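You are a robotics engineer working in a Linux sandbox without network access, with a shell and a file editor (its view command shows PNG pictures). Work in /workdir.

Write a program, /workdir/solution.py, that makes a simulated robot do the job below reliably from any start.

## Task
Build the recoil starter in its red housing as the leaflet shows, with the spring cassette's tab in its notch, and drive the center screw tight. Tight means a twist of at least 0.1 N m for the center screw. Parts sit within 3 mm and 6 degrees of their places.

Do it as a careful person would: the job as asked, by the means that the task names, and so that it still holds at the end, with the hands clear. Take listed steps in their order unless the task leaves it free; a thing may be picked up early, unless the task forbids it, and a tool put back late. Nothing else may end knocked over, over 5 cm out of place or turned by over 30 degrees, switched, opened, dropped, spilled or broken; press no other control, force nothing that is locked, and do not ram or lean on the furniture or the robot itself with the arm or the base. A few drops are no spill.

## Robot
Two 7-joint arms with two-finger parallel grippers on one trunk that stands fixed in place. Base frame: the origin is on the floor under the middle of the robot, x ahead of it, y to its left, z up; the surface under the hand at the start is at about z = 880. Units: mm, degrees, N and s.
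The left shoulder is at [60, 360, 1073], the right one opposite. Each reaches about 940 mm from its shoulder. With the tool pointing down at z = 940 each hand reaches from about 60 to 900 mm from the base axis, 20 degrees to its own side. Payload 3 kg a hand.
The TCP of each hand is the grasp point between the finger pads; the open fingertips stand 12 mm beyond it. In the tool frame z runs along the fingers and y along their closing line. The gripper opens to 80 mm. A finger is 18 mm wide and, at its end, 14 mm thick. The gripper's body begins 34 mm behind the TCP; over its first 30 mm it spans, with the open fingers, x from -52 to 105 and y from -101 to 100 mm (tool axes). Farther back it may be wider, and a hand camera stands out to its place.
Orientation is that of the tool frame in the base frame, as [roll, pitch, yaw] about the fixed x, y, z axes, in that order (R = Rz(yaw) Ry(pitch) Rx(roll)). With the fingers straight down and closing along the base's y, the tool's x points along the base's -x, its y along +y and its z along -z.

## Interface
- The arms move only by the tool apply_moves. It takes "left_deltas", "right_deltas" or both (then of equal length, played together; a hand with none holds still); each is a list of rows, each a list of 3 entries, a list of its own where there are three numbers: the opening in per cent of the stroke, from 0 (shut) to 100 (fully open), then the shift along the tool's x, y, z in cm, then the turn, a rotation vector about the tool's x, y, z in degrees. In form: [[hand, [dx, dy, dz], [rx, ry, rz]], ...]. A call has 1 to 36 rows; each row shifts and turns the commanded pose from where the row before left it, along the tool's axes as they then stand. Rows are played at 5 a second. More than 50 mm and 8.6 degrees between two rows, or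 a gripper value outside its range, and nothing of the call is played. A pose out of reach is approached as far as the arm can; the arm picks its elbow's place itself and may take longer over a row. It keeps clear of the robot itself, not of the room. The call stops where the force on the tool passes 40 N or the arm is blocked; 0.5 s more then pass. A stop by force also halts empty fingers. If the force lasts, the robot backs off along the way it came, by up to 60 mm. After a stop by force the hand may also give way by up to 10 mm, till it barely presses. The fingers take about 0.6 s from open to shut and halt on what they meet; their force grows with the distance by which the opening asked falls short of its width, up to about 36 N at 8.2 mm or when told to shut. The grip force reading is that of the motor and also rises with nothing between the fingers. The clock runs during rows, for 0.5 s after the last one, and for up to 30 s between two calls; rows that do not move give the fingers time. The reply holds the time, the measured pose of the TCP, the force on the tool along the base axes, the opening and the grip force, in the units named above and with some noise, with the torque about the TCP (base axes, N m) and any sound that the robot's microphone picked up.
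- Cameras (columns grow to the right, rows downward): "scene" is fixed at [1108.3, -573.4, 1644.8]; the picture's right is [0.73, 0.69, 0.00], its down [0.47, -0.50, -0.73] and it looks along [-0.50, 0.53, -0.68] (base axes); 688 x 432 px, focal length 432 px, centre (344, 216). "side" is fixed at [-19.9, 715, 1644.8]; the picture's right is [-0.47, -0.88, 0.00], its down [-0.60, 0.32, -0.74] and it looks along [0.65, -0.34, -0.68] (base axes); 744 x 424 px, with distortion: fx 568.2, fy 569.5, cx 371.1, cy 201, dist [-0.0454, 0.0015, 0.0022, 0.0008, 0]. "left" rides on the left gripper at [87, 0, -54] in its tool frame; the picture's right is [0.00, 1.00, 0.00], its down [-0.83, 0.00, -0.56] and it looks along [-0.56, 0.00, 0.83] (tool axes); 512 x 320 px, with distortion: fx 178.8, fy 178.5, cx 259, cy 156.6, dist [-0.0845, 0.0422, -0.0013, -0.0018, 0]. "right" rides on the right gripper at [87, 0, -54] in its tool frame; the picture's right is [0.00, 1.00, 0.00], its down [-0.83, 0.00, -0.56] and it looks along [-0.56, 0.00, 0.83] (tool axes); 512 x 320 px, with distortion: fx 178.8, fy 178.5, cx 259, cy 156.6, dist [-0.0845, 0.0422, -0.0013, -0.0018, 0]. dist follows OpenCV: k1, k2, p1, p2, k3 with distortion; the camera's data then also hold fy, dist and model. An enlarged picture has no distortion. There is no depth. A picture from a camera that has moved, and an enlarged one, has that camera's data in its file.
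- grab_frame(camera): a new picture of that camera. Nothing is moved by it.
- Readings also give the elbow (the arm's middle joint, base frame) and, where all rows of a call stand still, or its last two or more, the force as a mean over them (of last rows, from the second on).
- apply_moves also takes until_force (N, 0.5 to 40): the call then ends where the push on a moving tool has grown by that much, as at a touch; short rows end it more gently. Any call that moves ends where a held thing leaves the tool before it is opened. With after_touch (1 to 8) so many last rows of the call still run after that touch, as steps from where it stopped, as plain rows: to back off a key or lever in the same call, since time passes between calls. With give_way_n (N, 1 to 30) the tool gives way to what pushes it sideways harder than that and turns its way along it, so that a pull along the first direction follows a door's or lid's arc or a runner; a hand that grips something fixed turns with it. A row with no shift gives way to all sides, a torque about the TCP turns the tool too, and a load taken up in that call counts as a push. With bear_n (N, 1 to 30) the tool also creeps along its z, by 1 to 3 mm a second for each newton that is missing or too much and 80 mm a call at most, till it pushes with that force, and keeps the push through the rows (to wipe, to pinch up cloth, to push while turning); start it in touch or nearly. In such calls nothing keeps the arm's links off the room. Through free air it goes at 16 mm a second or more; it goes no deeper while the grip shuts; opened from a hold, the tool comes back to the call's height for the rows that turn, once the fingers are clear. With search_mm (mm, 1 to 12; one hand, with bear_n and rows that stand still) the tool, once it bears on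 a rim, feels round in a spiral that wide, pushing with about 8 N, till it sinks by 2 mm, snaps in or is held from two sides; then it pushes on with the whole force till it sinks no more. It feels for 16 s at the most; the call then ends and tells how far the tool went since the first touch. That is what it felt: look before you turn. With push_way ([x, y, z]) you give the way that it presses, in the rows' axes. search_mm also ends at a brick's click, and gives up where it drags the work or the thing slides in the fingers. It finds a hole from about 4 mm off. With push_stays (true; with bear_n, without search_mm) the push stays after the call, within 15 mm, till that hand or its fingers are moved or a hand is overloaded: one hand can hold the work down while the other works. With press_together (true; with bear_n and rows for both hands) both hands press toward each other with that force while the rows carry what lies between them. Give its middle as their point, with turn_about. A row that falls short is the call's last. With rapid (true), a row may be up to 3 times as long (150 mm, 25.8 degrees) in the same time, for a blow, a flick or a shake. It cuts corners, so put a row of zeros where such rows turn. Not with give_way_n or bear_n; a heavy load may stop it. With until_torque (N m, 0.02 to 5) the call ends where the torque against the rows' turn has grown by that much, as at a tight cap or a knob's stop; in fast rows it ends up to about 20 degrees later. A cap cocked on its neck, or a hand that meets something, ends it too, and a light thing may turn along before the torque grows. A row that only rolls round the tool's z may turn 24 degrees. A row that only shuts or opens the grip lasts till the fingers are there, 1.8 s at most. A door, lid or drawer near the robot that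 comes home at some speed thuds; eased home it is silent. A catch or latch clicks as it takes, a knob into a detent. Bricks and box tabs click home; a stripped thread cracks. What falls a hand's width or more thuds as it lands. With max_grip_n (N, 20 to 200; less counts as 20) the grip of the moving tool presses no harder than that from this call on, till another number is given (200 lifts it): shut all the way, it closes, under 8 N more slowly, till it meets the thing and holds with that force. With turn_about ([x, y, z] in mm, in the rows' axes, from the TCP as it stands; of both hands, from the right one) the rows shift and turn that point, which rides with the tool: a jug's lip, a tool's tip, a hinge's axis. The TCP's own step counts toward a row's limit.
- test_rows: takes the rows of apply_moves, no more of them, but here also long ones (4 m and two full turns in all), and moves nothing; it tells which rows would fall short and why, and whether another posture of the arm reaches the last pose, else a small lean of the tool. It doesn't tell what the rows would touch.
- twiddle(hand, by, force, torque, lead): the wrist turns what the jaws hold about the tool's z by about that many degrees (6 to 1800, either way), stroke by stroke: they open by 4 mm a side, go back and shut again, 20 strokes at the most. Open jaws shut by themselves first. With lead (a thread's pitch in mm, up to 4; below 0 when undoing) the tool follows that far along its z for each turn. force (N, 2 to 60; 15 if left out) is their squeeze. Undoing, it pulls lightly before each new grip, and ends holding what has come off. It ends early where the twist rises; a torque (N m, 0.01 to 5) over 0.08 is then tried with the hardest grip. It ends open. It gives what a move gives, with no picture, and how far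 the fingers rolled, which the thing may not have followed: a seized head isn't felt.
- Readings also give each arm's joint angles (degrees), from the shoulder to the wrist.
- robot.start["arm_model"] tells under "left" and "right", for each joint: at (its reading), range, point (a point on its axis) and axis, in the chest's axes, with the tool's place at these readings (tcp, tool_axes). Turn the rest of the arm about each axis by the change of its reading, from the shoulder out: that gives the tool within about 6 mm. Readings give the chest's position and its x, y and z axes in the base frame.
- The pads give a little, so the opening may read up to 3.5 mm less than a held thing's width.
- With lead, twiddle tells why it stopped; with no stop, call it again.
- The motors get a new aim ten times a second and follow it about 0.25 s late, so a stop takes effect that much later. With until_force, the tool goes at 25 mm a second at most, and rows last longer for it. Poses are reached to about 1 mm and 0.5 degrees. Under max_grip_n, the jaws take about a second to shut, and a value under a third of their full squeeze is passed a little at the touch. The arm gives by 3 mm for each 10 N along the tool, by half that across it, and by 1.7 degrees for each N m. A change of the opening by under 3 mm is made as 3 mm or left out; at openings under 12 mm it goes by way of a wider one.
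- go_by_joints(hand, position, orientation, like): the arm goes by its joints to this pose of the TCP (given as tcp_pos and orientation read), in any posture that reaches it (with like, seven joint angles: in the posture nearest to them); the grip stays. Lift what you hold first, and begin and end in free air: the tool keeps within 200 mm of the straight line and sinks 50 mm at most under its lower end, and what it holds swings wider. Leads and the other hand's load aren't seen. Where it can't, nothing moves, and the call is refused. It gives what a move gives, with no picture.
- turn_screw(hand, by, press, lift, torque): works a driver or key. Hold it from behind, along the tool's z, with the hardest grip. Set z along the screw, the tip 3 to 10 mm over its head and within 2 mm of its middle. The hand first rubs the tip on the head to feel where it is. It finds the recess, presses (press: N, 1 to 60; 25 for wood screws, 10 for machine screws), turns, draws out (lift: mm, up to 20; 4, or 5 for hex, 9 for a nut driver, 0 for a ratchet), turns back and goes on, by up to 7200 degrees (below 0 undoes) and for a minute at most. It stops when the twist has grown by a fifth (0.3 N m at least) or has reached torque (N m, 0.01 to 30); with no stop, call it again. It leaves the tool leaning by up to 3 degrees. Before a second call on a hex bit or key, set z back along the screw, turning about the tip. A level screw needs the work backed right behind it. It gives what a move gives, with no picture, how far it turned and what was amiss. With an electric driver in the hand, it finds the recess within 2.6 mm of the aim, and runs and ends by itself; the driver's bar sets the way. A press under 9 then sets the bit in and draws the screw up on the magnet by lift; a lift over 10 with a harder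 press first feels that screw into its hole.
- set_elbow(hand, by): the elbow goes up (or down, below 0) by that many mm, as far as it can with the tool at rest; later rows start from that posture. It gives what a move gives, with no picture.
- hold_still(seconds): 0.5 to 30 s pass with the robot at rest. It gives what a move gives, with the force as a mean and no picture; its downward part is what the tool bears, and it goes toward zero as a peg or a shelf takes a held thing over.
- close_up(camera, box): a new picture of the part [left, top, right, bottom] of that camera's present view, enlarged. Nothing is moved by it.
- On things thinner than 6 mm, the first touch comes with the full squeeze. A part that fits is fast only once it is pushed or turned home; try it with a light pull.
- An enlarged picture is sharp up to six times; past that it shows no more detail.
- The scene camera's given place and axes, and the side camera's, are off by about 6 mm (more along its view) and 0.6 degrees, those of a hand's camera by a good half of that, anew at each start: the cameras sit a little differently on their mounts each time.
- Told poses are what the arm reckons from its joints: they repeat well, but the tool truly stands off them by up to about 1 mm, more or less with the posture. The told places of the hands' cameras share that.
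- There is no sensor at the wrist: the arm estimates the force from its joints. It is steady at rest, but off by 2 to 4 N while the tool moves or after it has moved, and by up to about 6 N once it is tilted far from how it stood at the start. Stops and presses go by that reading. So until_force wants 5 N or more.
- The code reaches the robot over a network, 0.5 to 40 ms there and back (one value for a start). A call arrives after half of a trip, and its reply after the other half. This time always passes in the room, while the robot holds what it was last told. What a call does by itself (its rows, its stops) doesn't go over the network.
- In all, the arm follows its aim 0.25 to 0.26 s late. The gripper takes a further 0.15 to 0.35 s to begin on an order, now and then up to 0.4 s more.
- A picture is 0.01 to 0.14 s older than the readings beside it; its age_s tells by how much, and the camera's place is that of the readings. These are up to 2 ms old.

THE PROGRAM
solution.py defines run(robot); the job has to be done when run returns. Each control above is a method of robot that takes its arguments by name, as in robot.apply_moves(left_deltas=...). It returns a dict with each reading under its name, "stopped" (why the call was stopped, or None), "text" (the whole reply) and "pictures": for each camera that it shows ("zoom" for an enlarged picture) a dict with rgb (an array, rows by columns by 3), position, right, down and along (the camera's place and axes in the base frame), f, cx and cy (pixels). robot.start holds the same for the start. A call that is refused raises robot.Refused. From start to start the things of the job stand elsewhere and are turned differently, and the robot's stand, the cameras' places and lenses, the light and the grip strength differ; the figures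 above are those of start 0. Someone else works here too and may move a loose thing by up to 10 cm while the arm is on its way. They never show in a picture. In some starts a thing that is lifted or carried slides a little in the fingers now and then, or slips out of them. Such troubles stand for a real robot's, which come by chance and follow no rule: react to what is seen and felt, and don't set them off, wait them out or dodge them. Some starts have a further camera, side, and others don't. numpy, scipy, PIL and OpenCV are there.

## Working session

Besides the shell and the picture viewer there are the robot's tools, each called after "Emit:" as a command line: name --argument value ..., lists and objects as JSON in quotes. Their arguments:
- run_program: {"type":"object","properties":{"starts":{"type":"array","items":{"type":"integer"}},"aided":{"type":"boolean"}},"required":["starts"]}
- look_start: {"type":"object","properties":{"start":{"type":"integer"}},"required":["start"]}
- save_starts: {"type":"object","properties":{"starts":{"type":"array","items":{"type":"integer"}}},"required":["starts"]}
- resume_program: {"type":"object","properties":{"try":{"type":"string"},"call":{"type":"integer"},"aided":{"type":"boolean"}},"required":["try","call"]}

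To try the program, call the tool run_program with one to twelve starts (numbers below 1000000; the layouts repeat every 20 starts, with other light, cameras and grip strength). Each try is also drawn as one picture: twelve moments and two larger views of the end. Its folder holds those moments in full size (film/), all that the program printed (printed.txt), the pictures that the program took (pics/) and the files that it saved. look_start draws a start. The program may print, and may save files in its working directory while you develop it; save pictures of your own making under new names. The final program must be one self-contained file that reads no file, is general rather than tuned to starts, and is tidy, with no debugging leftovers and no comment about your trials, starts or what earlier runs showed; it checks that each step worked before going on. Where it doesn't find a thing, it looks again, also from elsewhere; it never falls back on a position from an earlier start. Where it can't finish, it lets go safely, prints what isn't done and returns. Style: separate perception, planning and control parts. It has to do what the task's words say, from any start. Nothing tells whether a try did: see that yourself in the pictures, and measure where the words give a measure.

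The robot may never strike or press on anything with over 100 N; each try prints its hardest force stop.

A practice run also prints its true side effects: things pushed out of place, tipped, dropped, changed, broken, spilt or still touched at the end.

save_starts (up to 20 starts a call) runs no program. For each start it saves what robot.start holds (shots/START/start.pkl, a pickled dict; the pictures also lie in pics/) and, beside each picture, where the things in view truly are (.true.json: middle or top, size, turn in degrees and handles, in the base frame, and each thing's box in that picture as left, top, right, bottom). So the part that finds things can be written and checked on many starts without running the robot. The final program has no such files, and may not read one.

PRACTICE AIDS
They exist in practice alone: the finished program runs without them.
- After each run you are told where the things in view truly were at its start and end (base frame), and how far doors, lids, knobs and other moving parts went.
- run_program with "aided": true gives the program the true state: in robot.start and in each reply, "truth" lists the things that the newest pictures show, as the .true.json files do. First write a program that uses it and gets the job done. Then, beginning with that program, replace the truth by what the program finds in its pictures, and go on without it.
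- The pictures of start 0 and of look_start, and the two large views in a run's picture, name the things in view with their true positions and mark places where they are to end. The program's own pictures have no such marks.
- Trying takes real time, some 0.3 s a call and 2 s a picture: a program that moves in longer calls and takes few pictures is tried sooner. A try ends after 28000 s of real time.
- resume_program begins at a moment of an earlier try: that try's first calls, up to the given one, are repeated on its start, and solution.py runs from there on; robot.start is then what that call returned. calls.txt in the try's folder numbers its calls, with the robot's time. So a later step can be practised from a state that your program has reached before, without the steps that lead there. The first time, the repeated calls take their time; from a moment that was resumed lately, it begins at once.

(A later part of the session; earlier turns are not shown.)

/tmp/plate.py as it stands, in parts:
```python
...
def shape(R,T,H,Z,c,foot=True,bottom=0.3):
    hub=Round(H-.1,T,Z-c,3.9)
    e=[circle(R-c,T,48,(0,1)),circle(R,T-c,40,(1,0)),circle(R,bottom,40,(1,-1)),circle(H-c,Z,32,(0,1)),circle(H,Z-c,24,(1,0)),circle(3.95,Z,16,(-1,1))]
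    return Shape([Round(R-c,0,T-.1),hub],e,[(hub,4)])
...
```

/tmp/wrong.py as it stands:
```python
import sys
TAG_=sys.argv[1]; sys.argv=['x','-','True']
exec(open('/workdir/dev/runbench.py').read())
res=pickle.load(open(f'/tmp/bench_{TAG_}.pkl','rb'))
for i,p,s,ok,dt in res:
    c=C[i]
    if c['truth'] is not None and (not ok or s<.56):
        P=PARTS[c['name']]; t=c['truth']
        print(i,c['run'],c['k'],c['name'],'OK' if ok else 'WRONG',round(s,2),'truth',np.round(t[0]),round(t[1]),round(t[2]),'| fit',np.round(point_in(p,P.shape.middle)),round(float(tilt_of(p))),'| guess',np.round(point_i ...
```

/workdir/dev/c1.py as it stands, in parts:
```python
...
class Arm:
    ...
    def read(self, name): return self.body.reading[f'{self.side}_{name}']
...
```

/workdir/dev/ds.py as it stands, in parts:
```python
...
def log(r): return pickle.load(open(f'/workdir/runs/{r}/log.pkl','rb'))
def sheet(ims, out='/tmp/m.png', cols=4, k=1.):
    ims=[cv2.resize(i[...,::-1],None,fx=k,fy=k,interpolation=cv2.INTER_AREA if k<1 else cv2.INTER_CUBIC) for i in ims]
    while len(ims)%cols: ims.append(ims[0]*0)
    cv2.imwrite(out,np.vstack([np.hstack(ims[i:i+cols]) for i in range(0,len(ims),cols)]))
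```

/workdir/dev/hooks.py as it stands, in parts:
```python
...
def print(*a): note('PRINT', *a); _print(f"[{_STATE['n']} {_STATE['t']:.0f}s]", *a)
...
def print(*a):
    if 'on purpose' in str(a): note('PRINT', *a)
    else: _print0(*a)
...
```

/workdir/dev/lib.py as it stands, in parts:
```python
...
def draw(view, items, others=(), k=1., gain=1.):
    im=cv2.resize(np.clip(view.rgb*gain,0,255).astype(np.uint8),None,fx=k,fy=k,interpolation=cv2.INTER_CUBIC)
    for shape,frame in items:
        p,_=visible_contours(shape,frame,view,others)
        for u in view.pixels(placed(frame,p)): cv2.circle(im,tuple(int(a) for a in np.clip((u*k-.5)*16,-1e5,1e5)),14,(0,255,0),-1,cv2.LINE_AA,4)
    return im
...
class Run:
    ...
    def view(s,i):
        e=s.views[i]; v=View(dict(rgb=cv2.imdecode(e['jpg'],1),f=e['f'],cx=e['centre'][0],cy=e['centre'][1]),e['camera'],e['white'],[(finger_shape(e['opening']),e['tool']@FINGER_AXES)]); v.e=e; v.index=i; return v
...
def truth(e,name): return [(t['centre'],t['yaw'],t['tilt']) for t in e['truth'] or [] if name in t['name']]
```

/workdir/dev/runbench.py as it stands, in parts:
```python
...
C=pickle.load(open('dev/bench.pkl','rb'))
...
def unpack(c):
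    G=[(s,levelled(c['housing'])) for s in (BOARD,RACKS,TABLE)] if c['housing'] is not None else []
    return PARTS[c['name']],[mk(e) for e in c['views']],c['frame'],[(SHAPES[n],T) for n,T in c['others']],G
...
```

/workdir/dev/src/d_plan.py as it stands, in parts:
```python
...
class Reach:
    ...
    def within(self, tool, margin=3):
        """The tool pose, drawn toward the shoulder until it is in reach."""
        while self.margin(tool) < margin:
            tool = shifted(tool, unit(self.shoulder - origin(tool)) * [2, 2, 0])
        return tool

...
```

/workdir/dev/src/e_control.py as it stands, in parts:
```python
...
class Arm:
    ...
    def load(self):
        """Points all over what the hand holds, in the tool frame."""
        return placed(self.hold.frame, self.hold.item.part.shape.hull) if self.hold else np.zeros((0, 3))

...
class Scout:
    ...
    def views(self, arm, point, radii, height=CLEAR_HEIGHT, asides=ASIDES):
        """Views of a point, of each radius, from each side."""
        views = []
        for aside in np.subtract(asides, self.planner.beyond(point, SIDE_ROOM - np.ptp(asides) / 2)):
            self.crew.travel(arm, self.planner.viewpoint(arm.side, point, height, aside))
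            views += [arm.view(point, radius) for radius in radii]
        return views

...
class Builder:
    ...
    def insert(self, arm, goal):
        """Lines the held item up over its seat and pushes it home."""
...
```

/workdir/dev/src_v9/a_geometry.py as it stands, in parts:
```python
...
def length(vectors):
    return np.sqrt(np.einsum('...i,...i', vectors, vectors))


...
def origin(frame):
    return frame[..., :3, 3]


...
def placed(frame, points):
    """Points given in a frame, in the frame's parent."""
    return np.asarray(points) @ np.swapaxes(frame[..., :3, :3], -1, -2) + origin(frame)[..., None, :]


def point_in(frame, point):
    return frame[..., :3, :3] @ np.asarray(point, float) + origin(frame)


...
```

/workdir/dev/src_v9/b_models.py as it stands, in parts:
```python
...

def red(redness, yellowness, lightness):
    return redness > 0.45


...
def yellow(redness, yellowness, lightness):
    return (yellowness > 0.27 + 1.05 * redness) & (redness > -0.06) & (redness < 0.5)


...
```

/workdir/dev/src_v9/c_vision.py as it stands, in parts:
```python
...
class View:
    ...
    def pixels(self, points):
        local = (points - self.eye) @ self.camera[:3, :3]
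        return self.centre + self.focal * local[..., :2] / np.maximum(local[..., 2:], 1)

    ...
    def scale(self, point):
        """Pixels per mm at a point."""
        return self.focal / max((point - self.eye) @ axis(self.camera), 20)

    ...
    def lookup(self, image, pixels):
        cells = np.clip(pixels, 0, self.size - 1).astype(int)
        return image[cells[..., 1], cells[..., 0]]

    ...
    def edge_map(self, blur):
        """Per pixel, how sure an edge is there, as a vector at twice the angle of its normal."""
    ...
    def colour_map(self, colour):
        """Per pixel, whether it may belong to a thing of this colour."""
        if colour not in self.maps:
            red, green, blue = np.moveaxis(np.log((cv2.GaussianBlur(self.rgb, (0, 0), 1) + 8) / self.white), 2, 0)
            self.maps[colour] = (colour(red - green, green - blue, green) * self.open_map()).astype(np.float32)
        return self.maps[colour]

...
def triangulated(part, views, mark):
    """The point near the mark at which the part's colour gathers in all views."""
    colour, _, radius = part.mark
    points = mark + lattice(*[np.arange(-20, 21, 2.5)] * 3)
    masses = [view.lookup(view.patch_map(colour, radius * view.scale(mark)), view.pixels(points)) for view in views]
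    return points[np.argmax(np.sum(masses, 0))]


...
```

```bash
cd /workdir; cat > /tmp/col.py <<'EOF'
import sys
sys.argv=['x','-','True']
exec(open('/workdir/dev/runbench.py').read())
TR=pickle.load(open('/tmp/tr.pkl','rb')); ims=[]
for i in [103,540,611,613,352,593]:
    P,V,F,O,G=unpack(C[i]); T=TR[i]
    for v in V:
        r,g,b=np.moveaxis(np.log((cv2.GaussianBlur(v.rgb,(0,0),1)+8)/v.white),2,0)
        px=v.pixels(placed(T,P.shape.core))
        q=lambda m:np.percentile(v.lookup(m,px),[10,50,90]).round(2)
        print(i,'redness',q(r-g),'yellowness',q(g-b),'light',q(g), 'y-1.05r',q(g-b-1.05*(r-g)),'mark err',np.round(triangulated(P,V,point_in(F,P.mark[1]))-point_in(T,P.mark[1])),np.round(point_in(F,P.mark[1])-point_in(T,P.mark[1])))
    v=V[0]; ims+=[draw(v,[(P.shape,T)],O),(np.dstack([v.colour_map(P.colour)]*3)*255).astype(np.uint8),(np.dstack([v.colour_map(P.mark[0])]*3)*255).astype(np.uint8),np.clip(np.dstack([length(v.edge_map(2*v.scale(origin(T))))]*3)*255,0,255).astype(np.uint8)]
sheet(ims,cols=4)
EOF
OMP_NUM_THREADS=1 python /tmp/col.py
```

```text
103 redness [0.32 0.41 1.02] yellowness [0.79 0.93 1.57] light [-2.2  -1.02 -0.58] y-1.05r [0.03 0.57 1.01] mark err [-1. -1.  4.] [-3. -6.  9.]
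103 redness [0.43 1.18 1.3 ] yellowness [0.04 0.23 0.27] light [-1.73 -1.64 -0.66] y-1.05r [-1.14 -0.95 -0.41] mark err [-1. -1.  4.] [-3. -6.  9.]
540 redness [0.3  0.41 0.6 ] yellowness [0.65 1.38 1.47] light [-0.94 -0.63 -0.01] y-1.05r [0.04 0.95 1.06] mark err [-1. -1.  6.] [  2.   2. -14.]
540 redness [0.24 0.37 0.68] yellowness [0.45 1.27 1.46] light [-1.85 -1.13  0.06] y-1.05r [-0.05  0.82  1.02] mark err [-1. -1.  6.] [  2.   2. -14.]
611 redness [0.32 0.63 0.73] yellowness [1.07 1.51 1.58] light [-1.47 -1.28 -1.09] y-1.05r [0.65 0.85 0.93] mark err [-2.  3.  9.] [ 3.  0. -3.]
611 redness [0.32 0.64 0.7 ] yellowness [1.02 1.54 1.64] light [-1.42 -1.3  -1.19] y-1.05r [0.58 0.88 0.99] mark err [-2.  3.  9.] [ 3.  0. -3.]
613 redness [0.31 0.58 0.66] yellowness [1.55 1.62 1.73] light [-1.28 -1.13 -0.1 ] y-1.05r [0.91 1.08 1.23] mark err [ 6.  1. -4.] [  6.   4. -24.]
613 redness [0.32 0.55 0.67] yellowness [1.42 1.55 1.63] light [-1.41 -1.16 -0.21] y-1.05r [0.72 1.   1.28] mark err [ 6.  1. -4.] [  6.   4. -24.]
352 redness [0.01 0.28 0.9 ] yellowness [-0.    0.03  0.06] light [-1.48 -1.03 -0.39] y-1.05r [-0.9  -0.28 -0.01] mark err [-10.   1.  16.] [-5.  6. -2.]
352 redness [0.1  0.2  0.75] yellowness [-0.13 -0.09  0.04] light [-2.25 -1.7  -0.96] y-1.05r [-0.77 -0.31 -0.19] mark err [-10.   1.  16.] [-5.  6. -2.]
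593 redness [0.02 0.3  0.82] yellowness [-0.03 -0.    0.02] light [-1.24 -0.9  -0.36] y-1.05r [-0.85 -0.31 -0.07] mark err [ 41.   5. -29.] [31. 12. -9.]
593 redness [0.14 0.28 0.62] yellowness [-0.11 -0.05  0.01] light [-2.14 -1.34 -0.92] y-1.05r [-0.7  -0.38 -0.24] mark err [ 41.   5. -29.] [31. 12. -9.]
```

View /tmp/m.png

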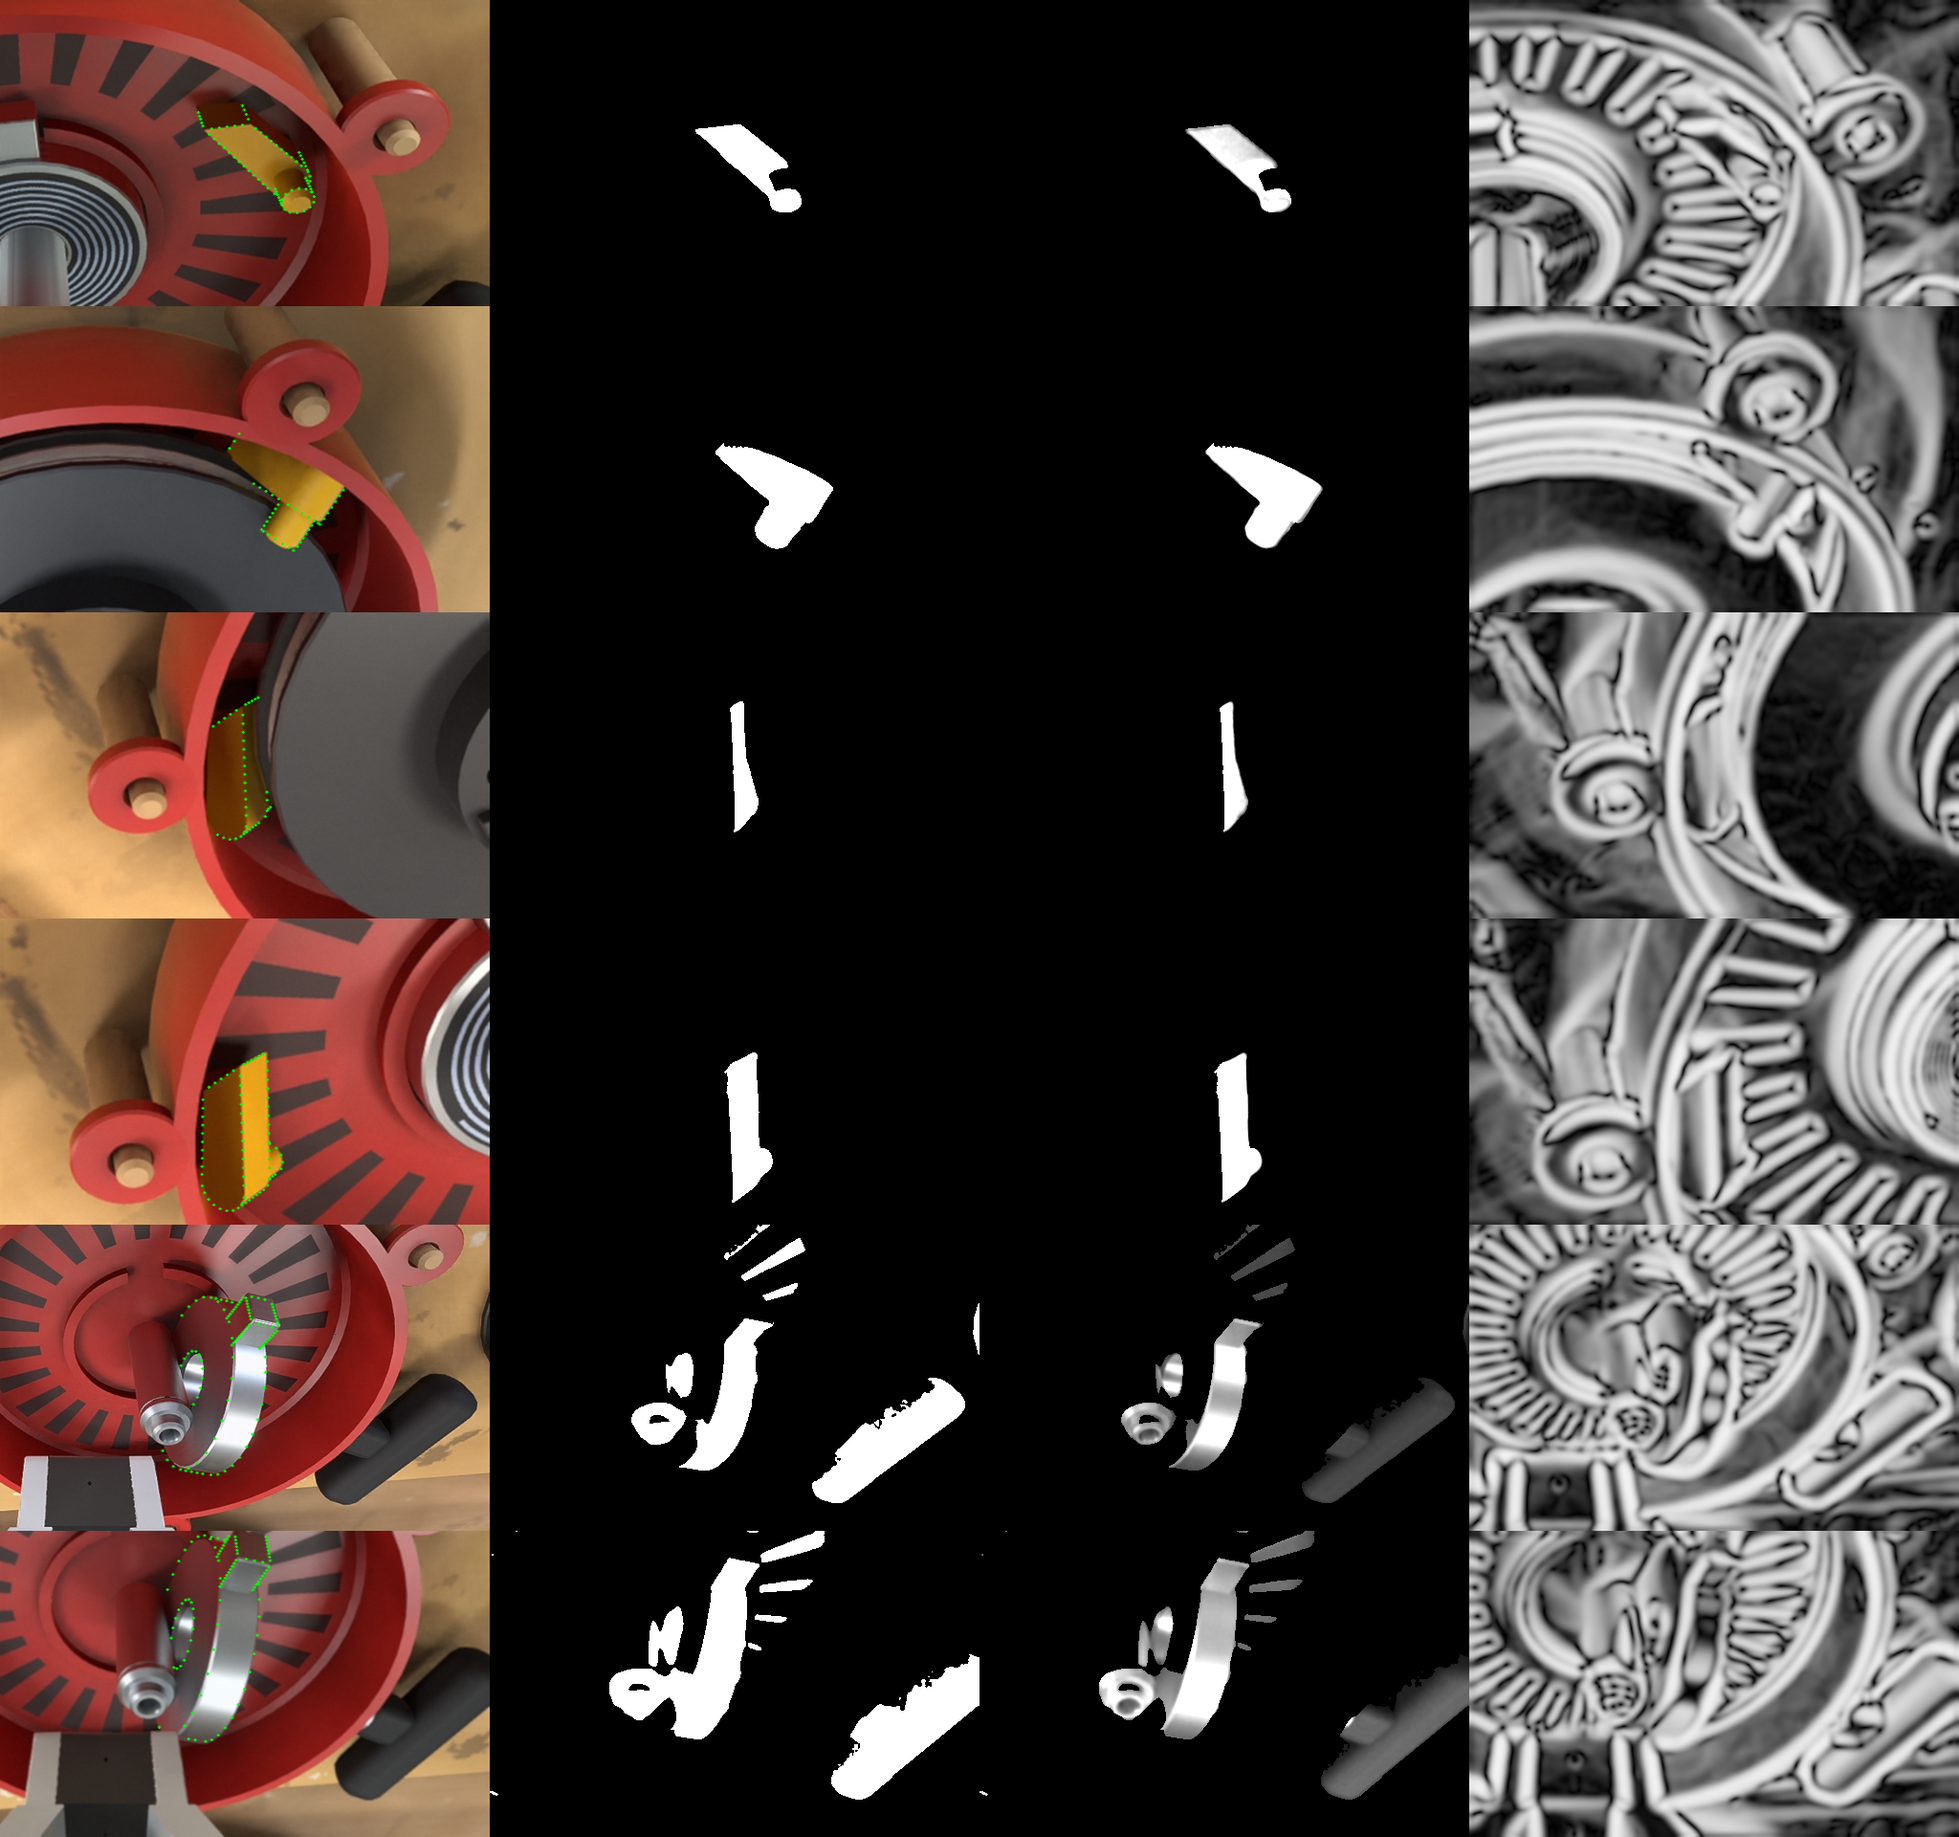

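```bash
cd /workdir; cat > /tmp/ed.py <<'EOF'
import sys; sys.path.insert(0,'/workdir/dev'); from edit import *
sub('b','(redness > -0.06) & (redness < 0.5)','(redness > -0.06) & (redness < 0.8)')
EOF
python /tmp/ed.py; OMP_NUM_THREADS=1 python dev/runbench.py y8 "odd and name in ('pawl',)"; OMP_NUM_THREADS=1 python /tmp/wrong.py y8; grep -n "kind\b\|'guess'" dev/hooks.py | head
```

```text
('pawl', 'odd') {'n': 130, 'right<': 1, 'right>.42': 6, 'right>.56': 115, 'wrong<': 6, 'wrong>.42': 1, 'wrong>.56': 1}
time 3.040043422900001
97 044_start116 53 pawl WRONG 0.35 truth [742.  38. 909.] -68 111 | fit [733.  35. 917.] 24 | guess [750.  39. 904.] 49
98 044_start116 54 pawl OK 0.55 truth [742.  38. 909.] -68 111 | fit [742.  39. 908.] 111 | guess [764.  37. 902.] 47
102 044_start116 80 pawl OK 0.54 truth [747.  33. 902.] -51 180 | fit [747.  33. 901.] 180 | guess [751.  33. 896.] 84
103 044_start116 81 pawl WRONG 0.36 truth [747.  33. 902.] -51 180 | fit [748.  32. 901.] 43 | guess [743.  27. 905.] 38
128 044_start117 40 pawl WRONG 0.43 truth [722.  29. 910.] -61 98 | fit [726.  28. 915.] 36 | guess [722.  25. 920.] 54
129 044_start117 41 pawl WRONG 0.39 truth [722.  29. 910.] -61 98 | fit [727.  27. 913.] 35 | guess [734.  23. 911.] 53
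144 045_start116 112 pawl OK 0.42 truth [762. -83. 902.] -101 180 | fit [761. -83. 902.] 180 | guess [777. -82. 877.] 0
145 045_start116 114 pawl OK 0.42 truth [762. -83. 902.] -101 180 | fit [762. -84. 902.] 180 | guess [755. -70. 908.] 0
158 046_start116 51 pawl WRONG 0.39 truth [721. -66. 909.] -147 90 | fit [719. -67. 908.] 52 | guess [716. -63. 912.] 71
159 046_start116 52 pawl WRONG 0.38 truth [721. -66. 909.] -147 90 | fit [719. -67. 908.] 54 | guess [722. -69. 913.] 72
381 051_start122 103 pawl OK 0.54 truth [ 764. -140.  893.] -178 90 | fit [ 764. -141.  894.] 90 | guess [ 762. -145.  894.] 0
382 051_start122 106 pawl OK 0.53 truth [ 764. -140.  893.] -178 90 | fit [ 764. -141.  894.] 90 | guess [ 780. -142.  874.] 0
540 054_start127 106 pawl OK 0.4 truth [729. -65. 911.] 142 104 | fit [729. -64. 911.] 113 | guess [730. -61. 898.] 79
541 054_start127 107 pawl WRONG 0.29 truth [729. -65. 911.] 142 104 | fit [717. -58. 920.] 90 | guess [727. -68. 916.] 52
612 054_start129 322 pawl WRONG 0.63 truth [749. -70. 899.] 72 45 | fit [746. -68. 903.] 45 | guess [751. -71. 897.] 11
36:def _fitnote(kind):
39:        if kind == 'identify': a = a[1:]
41:        if kind != 'identify' and sys._getframe(2).f_code.co_name in ('track', 'identify', 'respun', 'likeliest'): return
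43:        FITS.append(dict(kind=kind, name=name, views=[v.index for v in views], frame=frame, others=[(_NAMES.get(id(s)), f) for s, f in others], args=() if kind == 'identify' else a, pose=r.pose, support=r.support, caller=sys._getframe(2).f_code.co_name))
44:        note(f'  #{len(FITS) - 1}', kind, name, sys._getframe(2).f_code.co_name, f'sup {r.support:.2f}', _v(r.pose), 'd', np.r_[origin(r.pose) - origin(frame), turn_of(r.pose @ inverse(frame))], f'{dt:.1f}s')
47:_wrap(globals(), 'guess', lambda r, dt, part, tidy, view, *a: note('  guess', part.name, getattr(view, 'index', 'scene'), [(origin(f).round().tolist(), round(float(tilt_of(f))), round(float(s), 2)) for f, s in r[:3]], f'{dt:.1f}s'))
```

```bash
cd /workdir; for r in 051_start121 051_start123 054_start129; do echo $r; grep -n -m14 -E "DROPPED spring|guess spring|identify spring" runs/$r/events.txt | cut -c1-220 | sed -n 3,14p; done; sed -n 40,85p dev/src/b_models.py
```

```text
051_start121
14:[40 50s]   #3 identify spring cassette examine sup 0.68 [788.1, 271.9, 889.7, -0.0, 0.0, 54.4] d [-1.8 -1.2  2.7 -0.1 -0.  -1.6] 0.8s
31:[66 85s]   #9 identify spring cassette examine sup 0.69 [787.6, 271.7, 889.4, 0.0, -0.1, 54.8] d [-0.5 -0.2 -0.2  0.1 -0.   0.3] 0.8s
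37:[79 106s] DROPPED spring cassette [([763.0, -4.0, 922.0], -22.0, 90)]
40:[88 118s]   guess spring cassette 27 [([957.0, -107.0, 884.0], 37, 0.6), ([768.0, 110.0, 915.0], 45, 0.4), ([766.0, 10.0, 923.0], 111, 0.3)] 2.6s
41:[93 129s]   #12 identify spring cassette examine sup 0.09 [749.3, 133.1, 887.8, 3.8, -6.8, -164.8] d [ -18.8   23.3  -27.5   -1.4  -59.3 -109.2] 8.1s
42:[97 141s]   #13 identify spring cassette examine sup 0.24 [782.1, 9.2, 919.6, -46.8, -21.0, -106.3] d [ 16.5  -0.9  -3.3 -80.9 -57.6 125.1] 8.1s
43:[100 155s]   guess spring cassette 32 [([766.0, -3.0, 934.0], 66, 0.53), ([648.0, 156.0, 927.0], 63, 0.53), ([726.0, 107.0, 930.0], 36, 0.48)] 2.0s
44:[105 166s]   #14 identify spring cassette examine sup 0.29 [775.7, 4.0, 920.2, -35.5, -74.9, -124.1] d [ 10.    6.8 -13.7  -2.  -22.9  -8.9] 7.8s
45:[109 177s]   #15 identify spring cassette examine sup 0.26 [661.6, 182.4, 897.4, 11.5, 49.2, 24.4] d [ 13.6  26.7 -29.5 103.   -7.9  67.4] 7.9s
46:[113 188s]   #16 identify spring cassette examine sup 0.15 [755.1, 130.1, 888.9, 0.0, 0.1, -157.2] d [ 29.5  22.7 -40.8  11.2 -34.9 -41.4] 7.8s
47:[116 202s]   guess spring cassette 39 [([945.0, -94.0, 892.0], 39, 0.65), ([690.0, -200.0, 950.0], 85, 0.38), ([782.0, 44.0, 906.0], 42, 0.37)] 2.5s
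48:[120 208s]   #17 identify spring cassette examine sup 0.07 [679.2, -186.8, 927.2, -17.3, 41.2, -60.0] d [-11.1  13.3 -23.1 -64.7 -11.8 164.3] 7.9s
051_start123
14:[40 49s]   #3 identify spring cassette examine sup 0.65 [788.5, 271.7, 889.2, -0.0, 0.0, 54.9] d [-0.9 -0.2 -1.4 -0.  -0.  -0.8] 1.3s
31:[66 85s]   #9 identify spring cassette examine sup 0.65 [788.7, 271.7, 889.3, -0.0, -0.1, 54.8] d [ 0.3  0.   0.1  0.1 -0.1 -0.1] 0.8s
37:[81 107s] DROPPED spring cassette [([729.0, 80.0, 914.0], 175.0, 90)]
40:[91 124s]   guess spring cassette 27 [([809.0, 82.0, 937.0], 109, 0.37), ([728.0, 85.0, 924.0], 91, 0.31), ([783.0, 136.0, 911.0], 25, 0.22)] 2.5s
41:[95 130s]   #12 identify spring cassette examine sup 0.10 [822.1, 71.2, 909.9, -36.8, 31.0, 16.7] d [  13.2  -11.2  -26.8 -101.6  -29.3  132.4] 8.0s
42:[99 142s]   #13 identify spring cassette examine sup 0.55 [733.1, 74.9, 917.1, -87.8, -27.6, -34.6] d [  4.8 -10.4  -6.5 176.  -16.2 -25.7] 3.1s
43:[101 147s]   guess spring cassette 32 [([708.0, 76.0, 943.0], 89, 0.49), ([711.0, 162.0, 925.0], 43, 0.48), ([654.0, 216.0, 917.0], 61, 0.43)] 1.6s
44:[105 151s]   #14 identify spring cassette examine sup 0.33 [739.9, 82.9, 920.9, -38.3, -78.9, -94.8] d [ 31.5   6.7 -21.7  12.7 -29.2  10.6] 8.0s
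45:[109 163s]   #15 identify spring cassette examine sup 0.16 [723.7, 150.6, 942.6, 2.2, 15.2, 103.9] d [ 12.3 -11.9  17.4 -17.4 -38.4 -42.9] 7.7s
46:[113 174s]   #16 identify spring cassette examine sup 0.24 [667.7, 219.9, 902.8, 70.8, 2.0, 162.0] d [ 14.    4.1 -14.7   8.7 -14.2   9.1] 7.9s
48:[117 186s]   #17 identify spring cassette examine sup 0.55 [732.9, 74.7, 917.0, -87.5, -27.8, -34.7] d [-0.2 -0.2 -0.1  0.2 -0.2  0.1] 3.1s
57:[142 226s]   guess spring cassette 45 [([550.0, 38.0, 884.0], 0, 0.79), ([414.0, 21.0, 919.0], 72, 0.45), ([416.0, 80.0, 925.0], 73, 0.37)] 1.6s
054_start129
14:[40 50s]   #3 identify spring cassette examine sup 0.68 [788.3, 271.7, 888.1, -0.0, -0.2, 55.0] d [-0.1 -0.9 -1.1  0.1 -0.2 -0.4] 1.3s
32:[72 103s]   #10 identify spring cassette examine sup 0.67 [788.3, 271.9, 888.5, -0.0, -0.1, 54.9] d [ 0.   0.2  0.4 -0.   0.1 -0.2] 0.9s
38:[89 128s] DROPPED spring cassette [([759.0, -3.0, 923.0], -20.0, 90)]
41:[98 141s]   guess spring cassette 29 [([762.0, 104.0, 926.0], 55, 0.33), ([756.0, -8.0, 920.0], 64, 0.27), ([976.0, 30.0, 909.0], 42, 0.24)] 2.6s
42:[103 152s]   #13 identify spring cassette examine sup 0.15 [749.9, 131.8, 888.3, -0.0, -0.0, -160.2] d [-12.3  27.3 -37.3   4.8 -61.9 -90.5] 7.6s
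43:[106 165s]   guess spring cassette 32 [([727.0, 109.0, 928.0], 36, 0.49), ([664.0, 153.0, 917.0], 54, 0.48), ([793.0, 4.0, 909.0], 63, 0.44)] 1.9s
44:[111 175s]   #14 identify spring cassette examine sup 0.10 [757.3, 131.3, 892.0, -23.2, 35.1, -38.6] d [ 30.1  22.8 -35.7  52.1  27.2  56.2] 7.7s
45:[115 186s]   #15 identify spring cassette examine sup 0.11 [671.5, 200.3, 884.4, -74.9, 11.8, -145.3] d [  7.9  46.9 -33.1 143.1   2.7 102.2] 7.5s
46:[119 198s]   #16 identify spring cassette examine sup 0.18 [806.3, -2.1, 889.8, 0.2, -0.1, 86.6] d [  13.    -6.   -19.3  -17.3  -90.2 -151.3] 7.7s
47:[122 212s]   guess spring cassette 39 [([949.0, -93.0, 891.0], 41, 0.62), ([691.0, -194.0, 935.0], 84, 0.36), ([781.0, 44.0, 909.0], 44, 0.35)] 2.8s
48:[126 218s]   #17 identify spring cassette examine sup 0.12 [696.1, -192.4, 906.1, 65.3, 8.9, 131.7] d [  5.    1.3 -29.1 -19.6 102.   94.6] 6.7s
49:[131 232s]   #18 identify spring cassette examine sup 0.17 [825.9, 72.4, 906.9, -41.3, -30.4, -131.3] d [45.3 28.  -2.6 11.4  5.2 44.8] 6.6s
    layers = [(7, 0, 12, FINGERTIP), *((8.7, 0, 14, z) for z in (10, 5, 0, -5)),
              (9.4, 9, 19, -10), (10, 11, 24, -15), (10.5, 14, 29, -21), (11, 18, 34, -28)]
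    one = np.vstack([lattice(np.linspace(-half, half, 5), np.linspace(inner, outer, 3), (z,))
                     for half, inner, outer, z in layers]) + Y * opening / 2
    return np.vstack([one, one * [1, -1, 1]])


PALM = Shape([box((-52, 52), (-100, 100), (-95, -34)), box((52, 105), (-30, 30), (-80, -38)), Round(60, -220, -95)])
PALM_POINTS = np.vstack([lattice(np.linspace(-52, 52, 7), np.linspace(-100, 100, 11), (-34,)),
                         lattice((70, 88, 105), (-30, 0, 30), (-40,)),
                         lattice((-54, 54), np.linspace(-100, 100, 7), (-44, -54, -64, -76, -90)),
                         lattice((0,), (-100, 100), (-49, -64)),
                         lattice((-60, 0, 60), (-60, 0, 60), (-110, -160, -210))])


EARS = {angle: heading(angle)[:2] * 81.9 for angle in (0, 120, 240)}
PULL_HANDLE = heading(60) * 105 + heading(150) * np.linspace(-25, 25, 9)[:, None] + 20 * UP
WALL = Round(74.9, 5, 33.9, 71.2)


def rim_shape():
    """What shows of the housing, whatever is in it."""
    solids, edges = [WALL], [circle(74.9, 33.9, 60), circle(71.2, 33.9, 60, (-1, 1))]
    for angle, centre in EARS.items():
        solids += [Round(9.9, 30, 33.75, centre=centre), Round(3.5, 0, 38, centre=centre)]
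        edges.append(circle(9.9, 33.75, 14, centre=centre, arc=(angle - 100, angle + 100)))
    return Shape(solids, edges)


RIM = rim_shape()


def housing_shape():
    """The origin is under the post, on the board; the notch faces -x."""
    post = Round(7.9, 5, 47)
    pull = Prism((heading(60) * [[98], [113], [113], [98]] + heading(150) * [[-35], [-35], [35], [35]])[:, :2], 5, 32)
    solids = [*RIM.solids, Round(74.9, 0, 5), Round(32.5, 5, 8.85, 28.6), post, Round(5, 46, 51.8), pull]
    edges = [RIM.edges, circle(4.3, 52.15, 16), circle(3.05, 52.15, 12, (-1, 1)),
             circle(28.56, 8.85, 24, (-1, 1), arc=(-165, 165)), circle(32.5, 8.85, 24, arc=(-165, 165))]
    for angle in range(0, 360, 15):
        edges += [line(*(heading(angle + side) * [[41.96], [64.91]] + 5.45 * UP), 2) for side in (-3.24, 3.24)]
        edges += [circle(radius, 5.45, 1, (0, 1), arc=(angle - 1, angle + 1)) for radius in (41.96, 64.91)]
    return Shape(solids, edges, [(post, 8)])


def cassette_shape():
```

```bash
cd /workdir; sed -n 85,100p dev/src/b_models.py; sed -n 195,244p dev/src/a_geometry.py; cat > /tmp/gset.py <<'EOF'
__name__='x'
exec(open('/workdir/dev/lib.py').read())
import re
# wide views in which a fallen cassette was searched for
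out=[]
for name in sorted(os.listdir('runs')):
    if name<'036' or not os.path.exists(f'runs/{name}/log.pkl'): continue
    ev=open(f'runs/{name}/events.txt').read()
    ids=[int(m) for m in re.findall(r'guess spring cassette (\d+)',ev)]
    if not ids: continue
    R=None; n=0
    for i in ids[2:]:
        R=R or Run(name); e=R.views[i]
        tr=truth(e,'cassette')
        if not tr or 'survey' in e['tags']: continue
        v=R.view(i)
        if not v.within(v.pixels(np.array(tr[0][0])),20): continue
        f=[f for f in R.fits if f['kind']=='identify' and f['name']=='spring cassette' and f['views'][0]>i]
        if not f: continue
        H=[T for n_,T in f[0]['others'] if n_=='housing']
        n+=1
        if n<=5: out.append(dict(run=name,i=i,name='spring cassette',views=[{q:e[q] for q in ('jpg','f','centre','camera','white','opening','tool')}],frame=None,others=[(n_,T) for n_,T in f[0]['others'] if n_],housing=H[0],truth=tr[0]))
for c in out: print(c['run'],c['i'],c['truth'])
pickle.dump(out,open('/tmp/gset.pkl','wb'))
EOF
OMP_NUM_THREADS=1 python /tmp/gset.py
```

```text
def cassette_shape():
    """The tab points along -x."""
    case, tab = Round(27.9, 0, 9.4, 8.6), box((-37.4, -26), (-4.85, 4.85), (0, 7.8))
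    edges = [circle(27.87, 9.7, 40), circle(27.87, 0, 30, (1, -1)), circle(25.16, 10.1, 50, (0, 1)),
             circle(10.07, 10.1, 20, (0, 1)), circle(9.8, 0, 20, (0, -1)), upright(tab, 0, 3), upright(tab, 3, 3),
             outline(tab, tab.high, 1, 1.2, (0, 2, 3)), outline(tab, tab.low, -1, 1.2, (0, 2, 3))]
    return Shape([case, tab], edges, [(case, 4)])


PAWL_HOLE = np.array([8.16, 18.92])


def reel_shape():
    ribs = [box(side * np.array(x), side * np.array(y), (22.75, 26.8))
            for side in (-1, 1) for x, y in (((-1, 9.2), (-26.8, -24.6)), ((7, 12), (-13.3, -11.1)))]
    solids = [Round(57.9, 0, 13.3, 8.3), Round(28.9, 13.3, 22.75, 8.3), *ribs]
    (0), and upward (1) or downward (-1).
    """
    outward = heading(arc[0] + (np.arange(count) + 0.5) / count * (arc[1] - arc[0]))
    points = outward * radius + [*centre, z]
    return np.stack([points, np.cross(UP, outward), faces[0] * outward, faces[1] * UP + 0 * outward], 1)


def line(start, end, count, first=UP, second=UP):
    """Edge samples on a straight edge between faces with these normals."""
    start, end = np.array(start, float), np.array(end, float)
    points = start + (np.arange(count)[:, None] + 1) / (count + 1) * (end - start)
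    return np.stack(np.broadcast_arrays(points, unit(end - start), first, second), 1)


def outline(prism, z, side, spacing, sides=None):
    """Edge samples round a prism's upper (1) or lower (-1) face."""
    ends = np.roll(prism.corners, -1, 0)
    return np.vstack([line([*prism.corners[k], z], [*ends[k], z],
                           max(1, round(length(ends[k] - prism.corners[k]) / spacing)),
                           [*prism.normals[k], 0], side * UP)
                      for k in sides or range(len(ends))])


def upright(prism, corner, count):
    """Edge samples along one corner of a prism."""
    xy = prism.corners[corner]
    return line([*xy, prism.low], [*xy, prism.high], count,
                [*prism.normals[corner - 1], 0], [*prism.normals[corner], 0])


class Shape:
    """A rigid thing: its solids, its sharp edges and the cylinders whose flanks show."""

    def __init__(self, solids, edges=(), flanks=()):
        self.solids, self.flanks = solids, flanks
        self.edges = np.vstack([np.zeros((0, 4, 3)), *edges])
        lows = np.min([[*(s.centre - s.reach), s.low] for s in solids], 0)
        highs = np.max([[*(s.centre + s.reach), s.high] for s in solids], 0)
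        cloud = np.random.default_rng(0).uniform(lows, highs, (20000, 3))
        depths = self.depth(cloud)
        self.core, self.hull = cloud[depths > 0.5][:30], cloud[(depths > -0.3) & (depths < 0.3)][:500]
        self.middle = (self.hull.min(0) + self.hull.max(0)) / 2
        self.radius = length(self.hull - self.middle).max()

    def depth(self, points):
        return np.max([solid.depth(points) for solid in self.solids], 0)

    def hides(self, points, eye):
        return np.any([solid.hides(points, eye) for solid in self.solids], 0)

041_start108 24 ([761.0, 22.0, 902.0], -79.0, 6)
041_start109 24 ([788.0, 122.0, 913.0], -55.0, 22)
041_start110 24 ([763.0, 95.0, 904.0], -27.0, 19)
041_start110 31 ([604.0, -8.0, 885.0], 21.0, 0)
041_start111 24 ([758.0, 3.0, 920.0], -74.0, 55)
041_start111 32 ([499.0, 43.0, 885.0], 156.0, 180)
041_start111 36 ([499.0, 42.0, 885.0], 155.0, 180)
043_start112 26 ([788.0, 270.0, 894.0], -35.0, 0)
049_start45 47 ([764.0, -20.0, 899.0], -89.0, 0)
049_start52 46 ([763.0, -20.0, 899.0], -90.0, 0)
051_start118 29 ([769.0, 31.0, 914.0], -48.0, 42)
051_start118 38 ([557.0, 2.0, 885.0], -31.0, 0)
051_start119 27 ([769.0, 18.0, 902.0], -78.0, 7)
051_start120 39 ([781.0, 87.0, 912.0], -75.0, 39)
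051_start121 27 ([763.0, -4.0, 922.0], -22.0, 90)
051_start121 32 ([763.0, -4.0, 922.0], -22.0, 90)
051_start121 39 ([763.0, -4.0, 922.0], -22.0, 90)
051_start121 44 ([763.0, -4.0, 922.0], -22.0, 90)
051_start121 113 ([763.0, -4.0, 922.0], -22.0, 90)
051_start122 27 ([767.0, 99.0, 910.0], -60.0, 31)
051_start123 27 ([729.0, 80.0, 914.0], 175.0, 90)
051_start123 32 ([729.0, 80.0, 914.0], 175.0, 90)
051_start123 45 ([555.0, 36.0, 885.0], 58.0, 0)
054_start124 27 ([763.0, 95.0, 904.0], -44.0, 23)
054_start124 41 ([553.0, 56.0, 885.0], 45.0, 0)
054_start125 29 ([793.0, 219.0, 906.0], -26.0, 23)
054_start126 29 ([803.0, 213.0, 906.0], -46.0, 23)
054_start126 101 ([756.0, 128.0, 899.0], -90.0, 0)
054_start126 113 ([785.0, 193.0, 899.0], -90.0, 0)
054_start126 122 ([785.0, 241.0, 899.0], -89.0, 0)
054_start126 143 ([785.0, 265.0, 899.0], -89.0, 0)
054_start127 27 ([796.0, 217.0, 906.0], -42.0, 23)
054_start128 39 ([785.0, 172.0, 918.0], -47.0, 9)
054_start129 29 ([759.0, -3.0, 923.0], -20.0, 90)
054_start129 32 ([759.0, -3.0, 923.0], -20.0, 90)
054_start129 39 ([759.0, -3.0, 923.0], -20.0, 90)
054_start129 44 ([759.0, -3.0, 923.0], -20.0, 90)
054_start129 94 ([759.0, -3.0, 923.0], -20.0, 90)
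```

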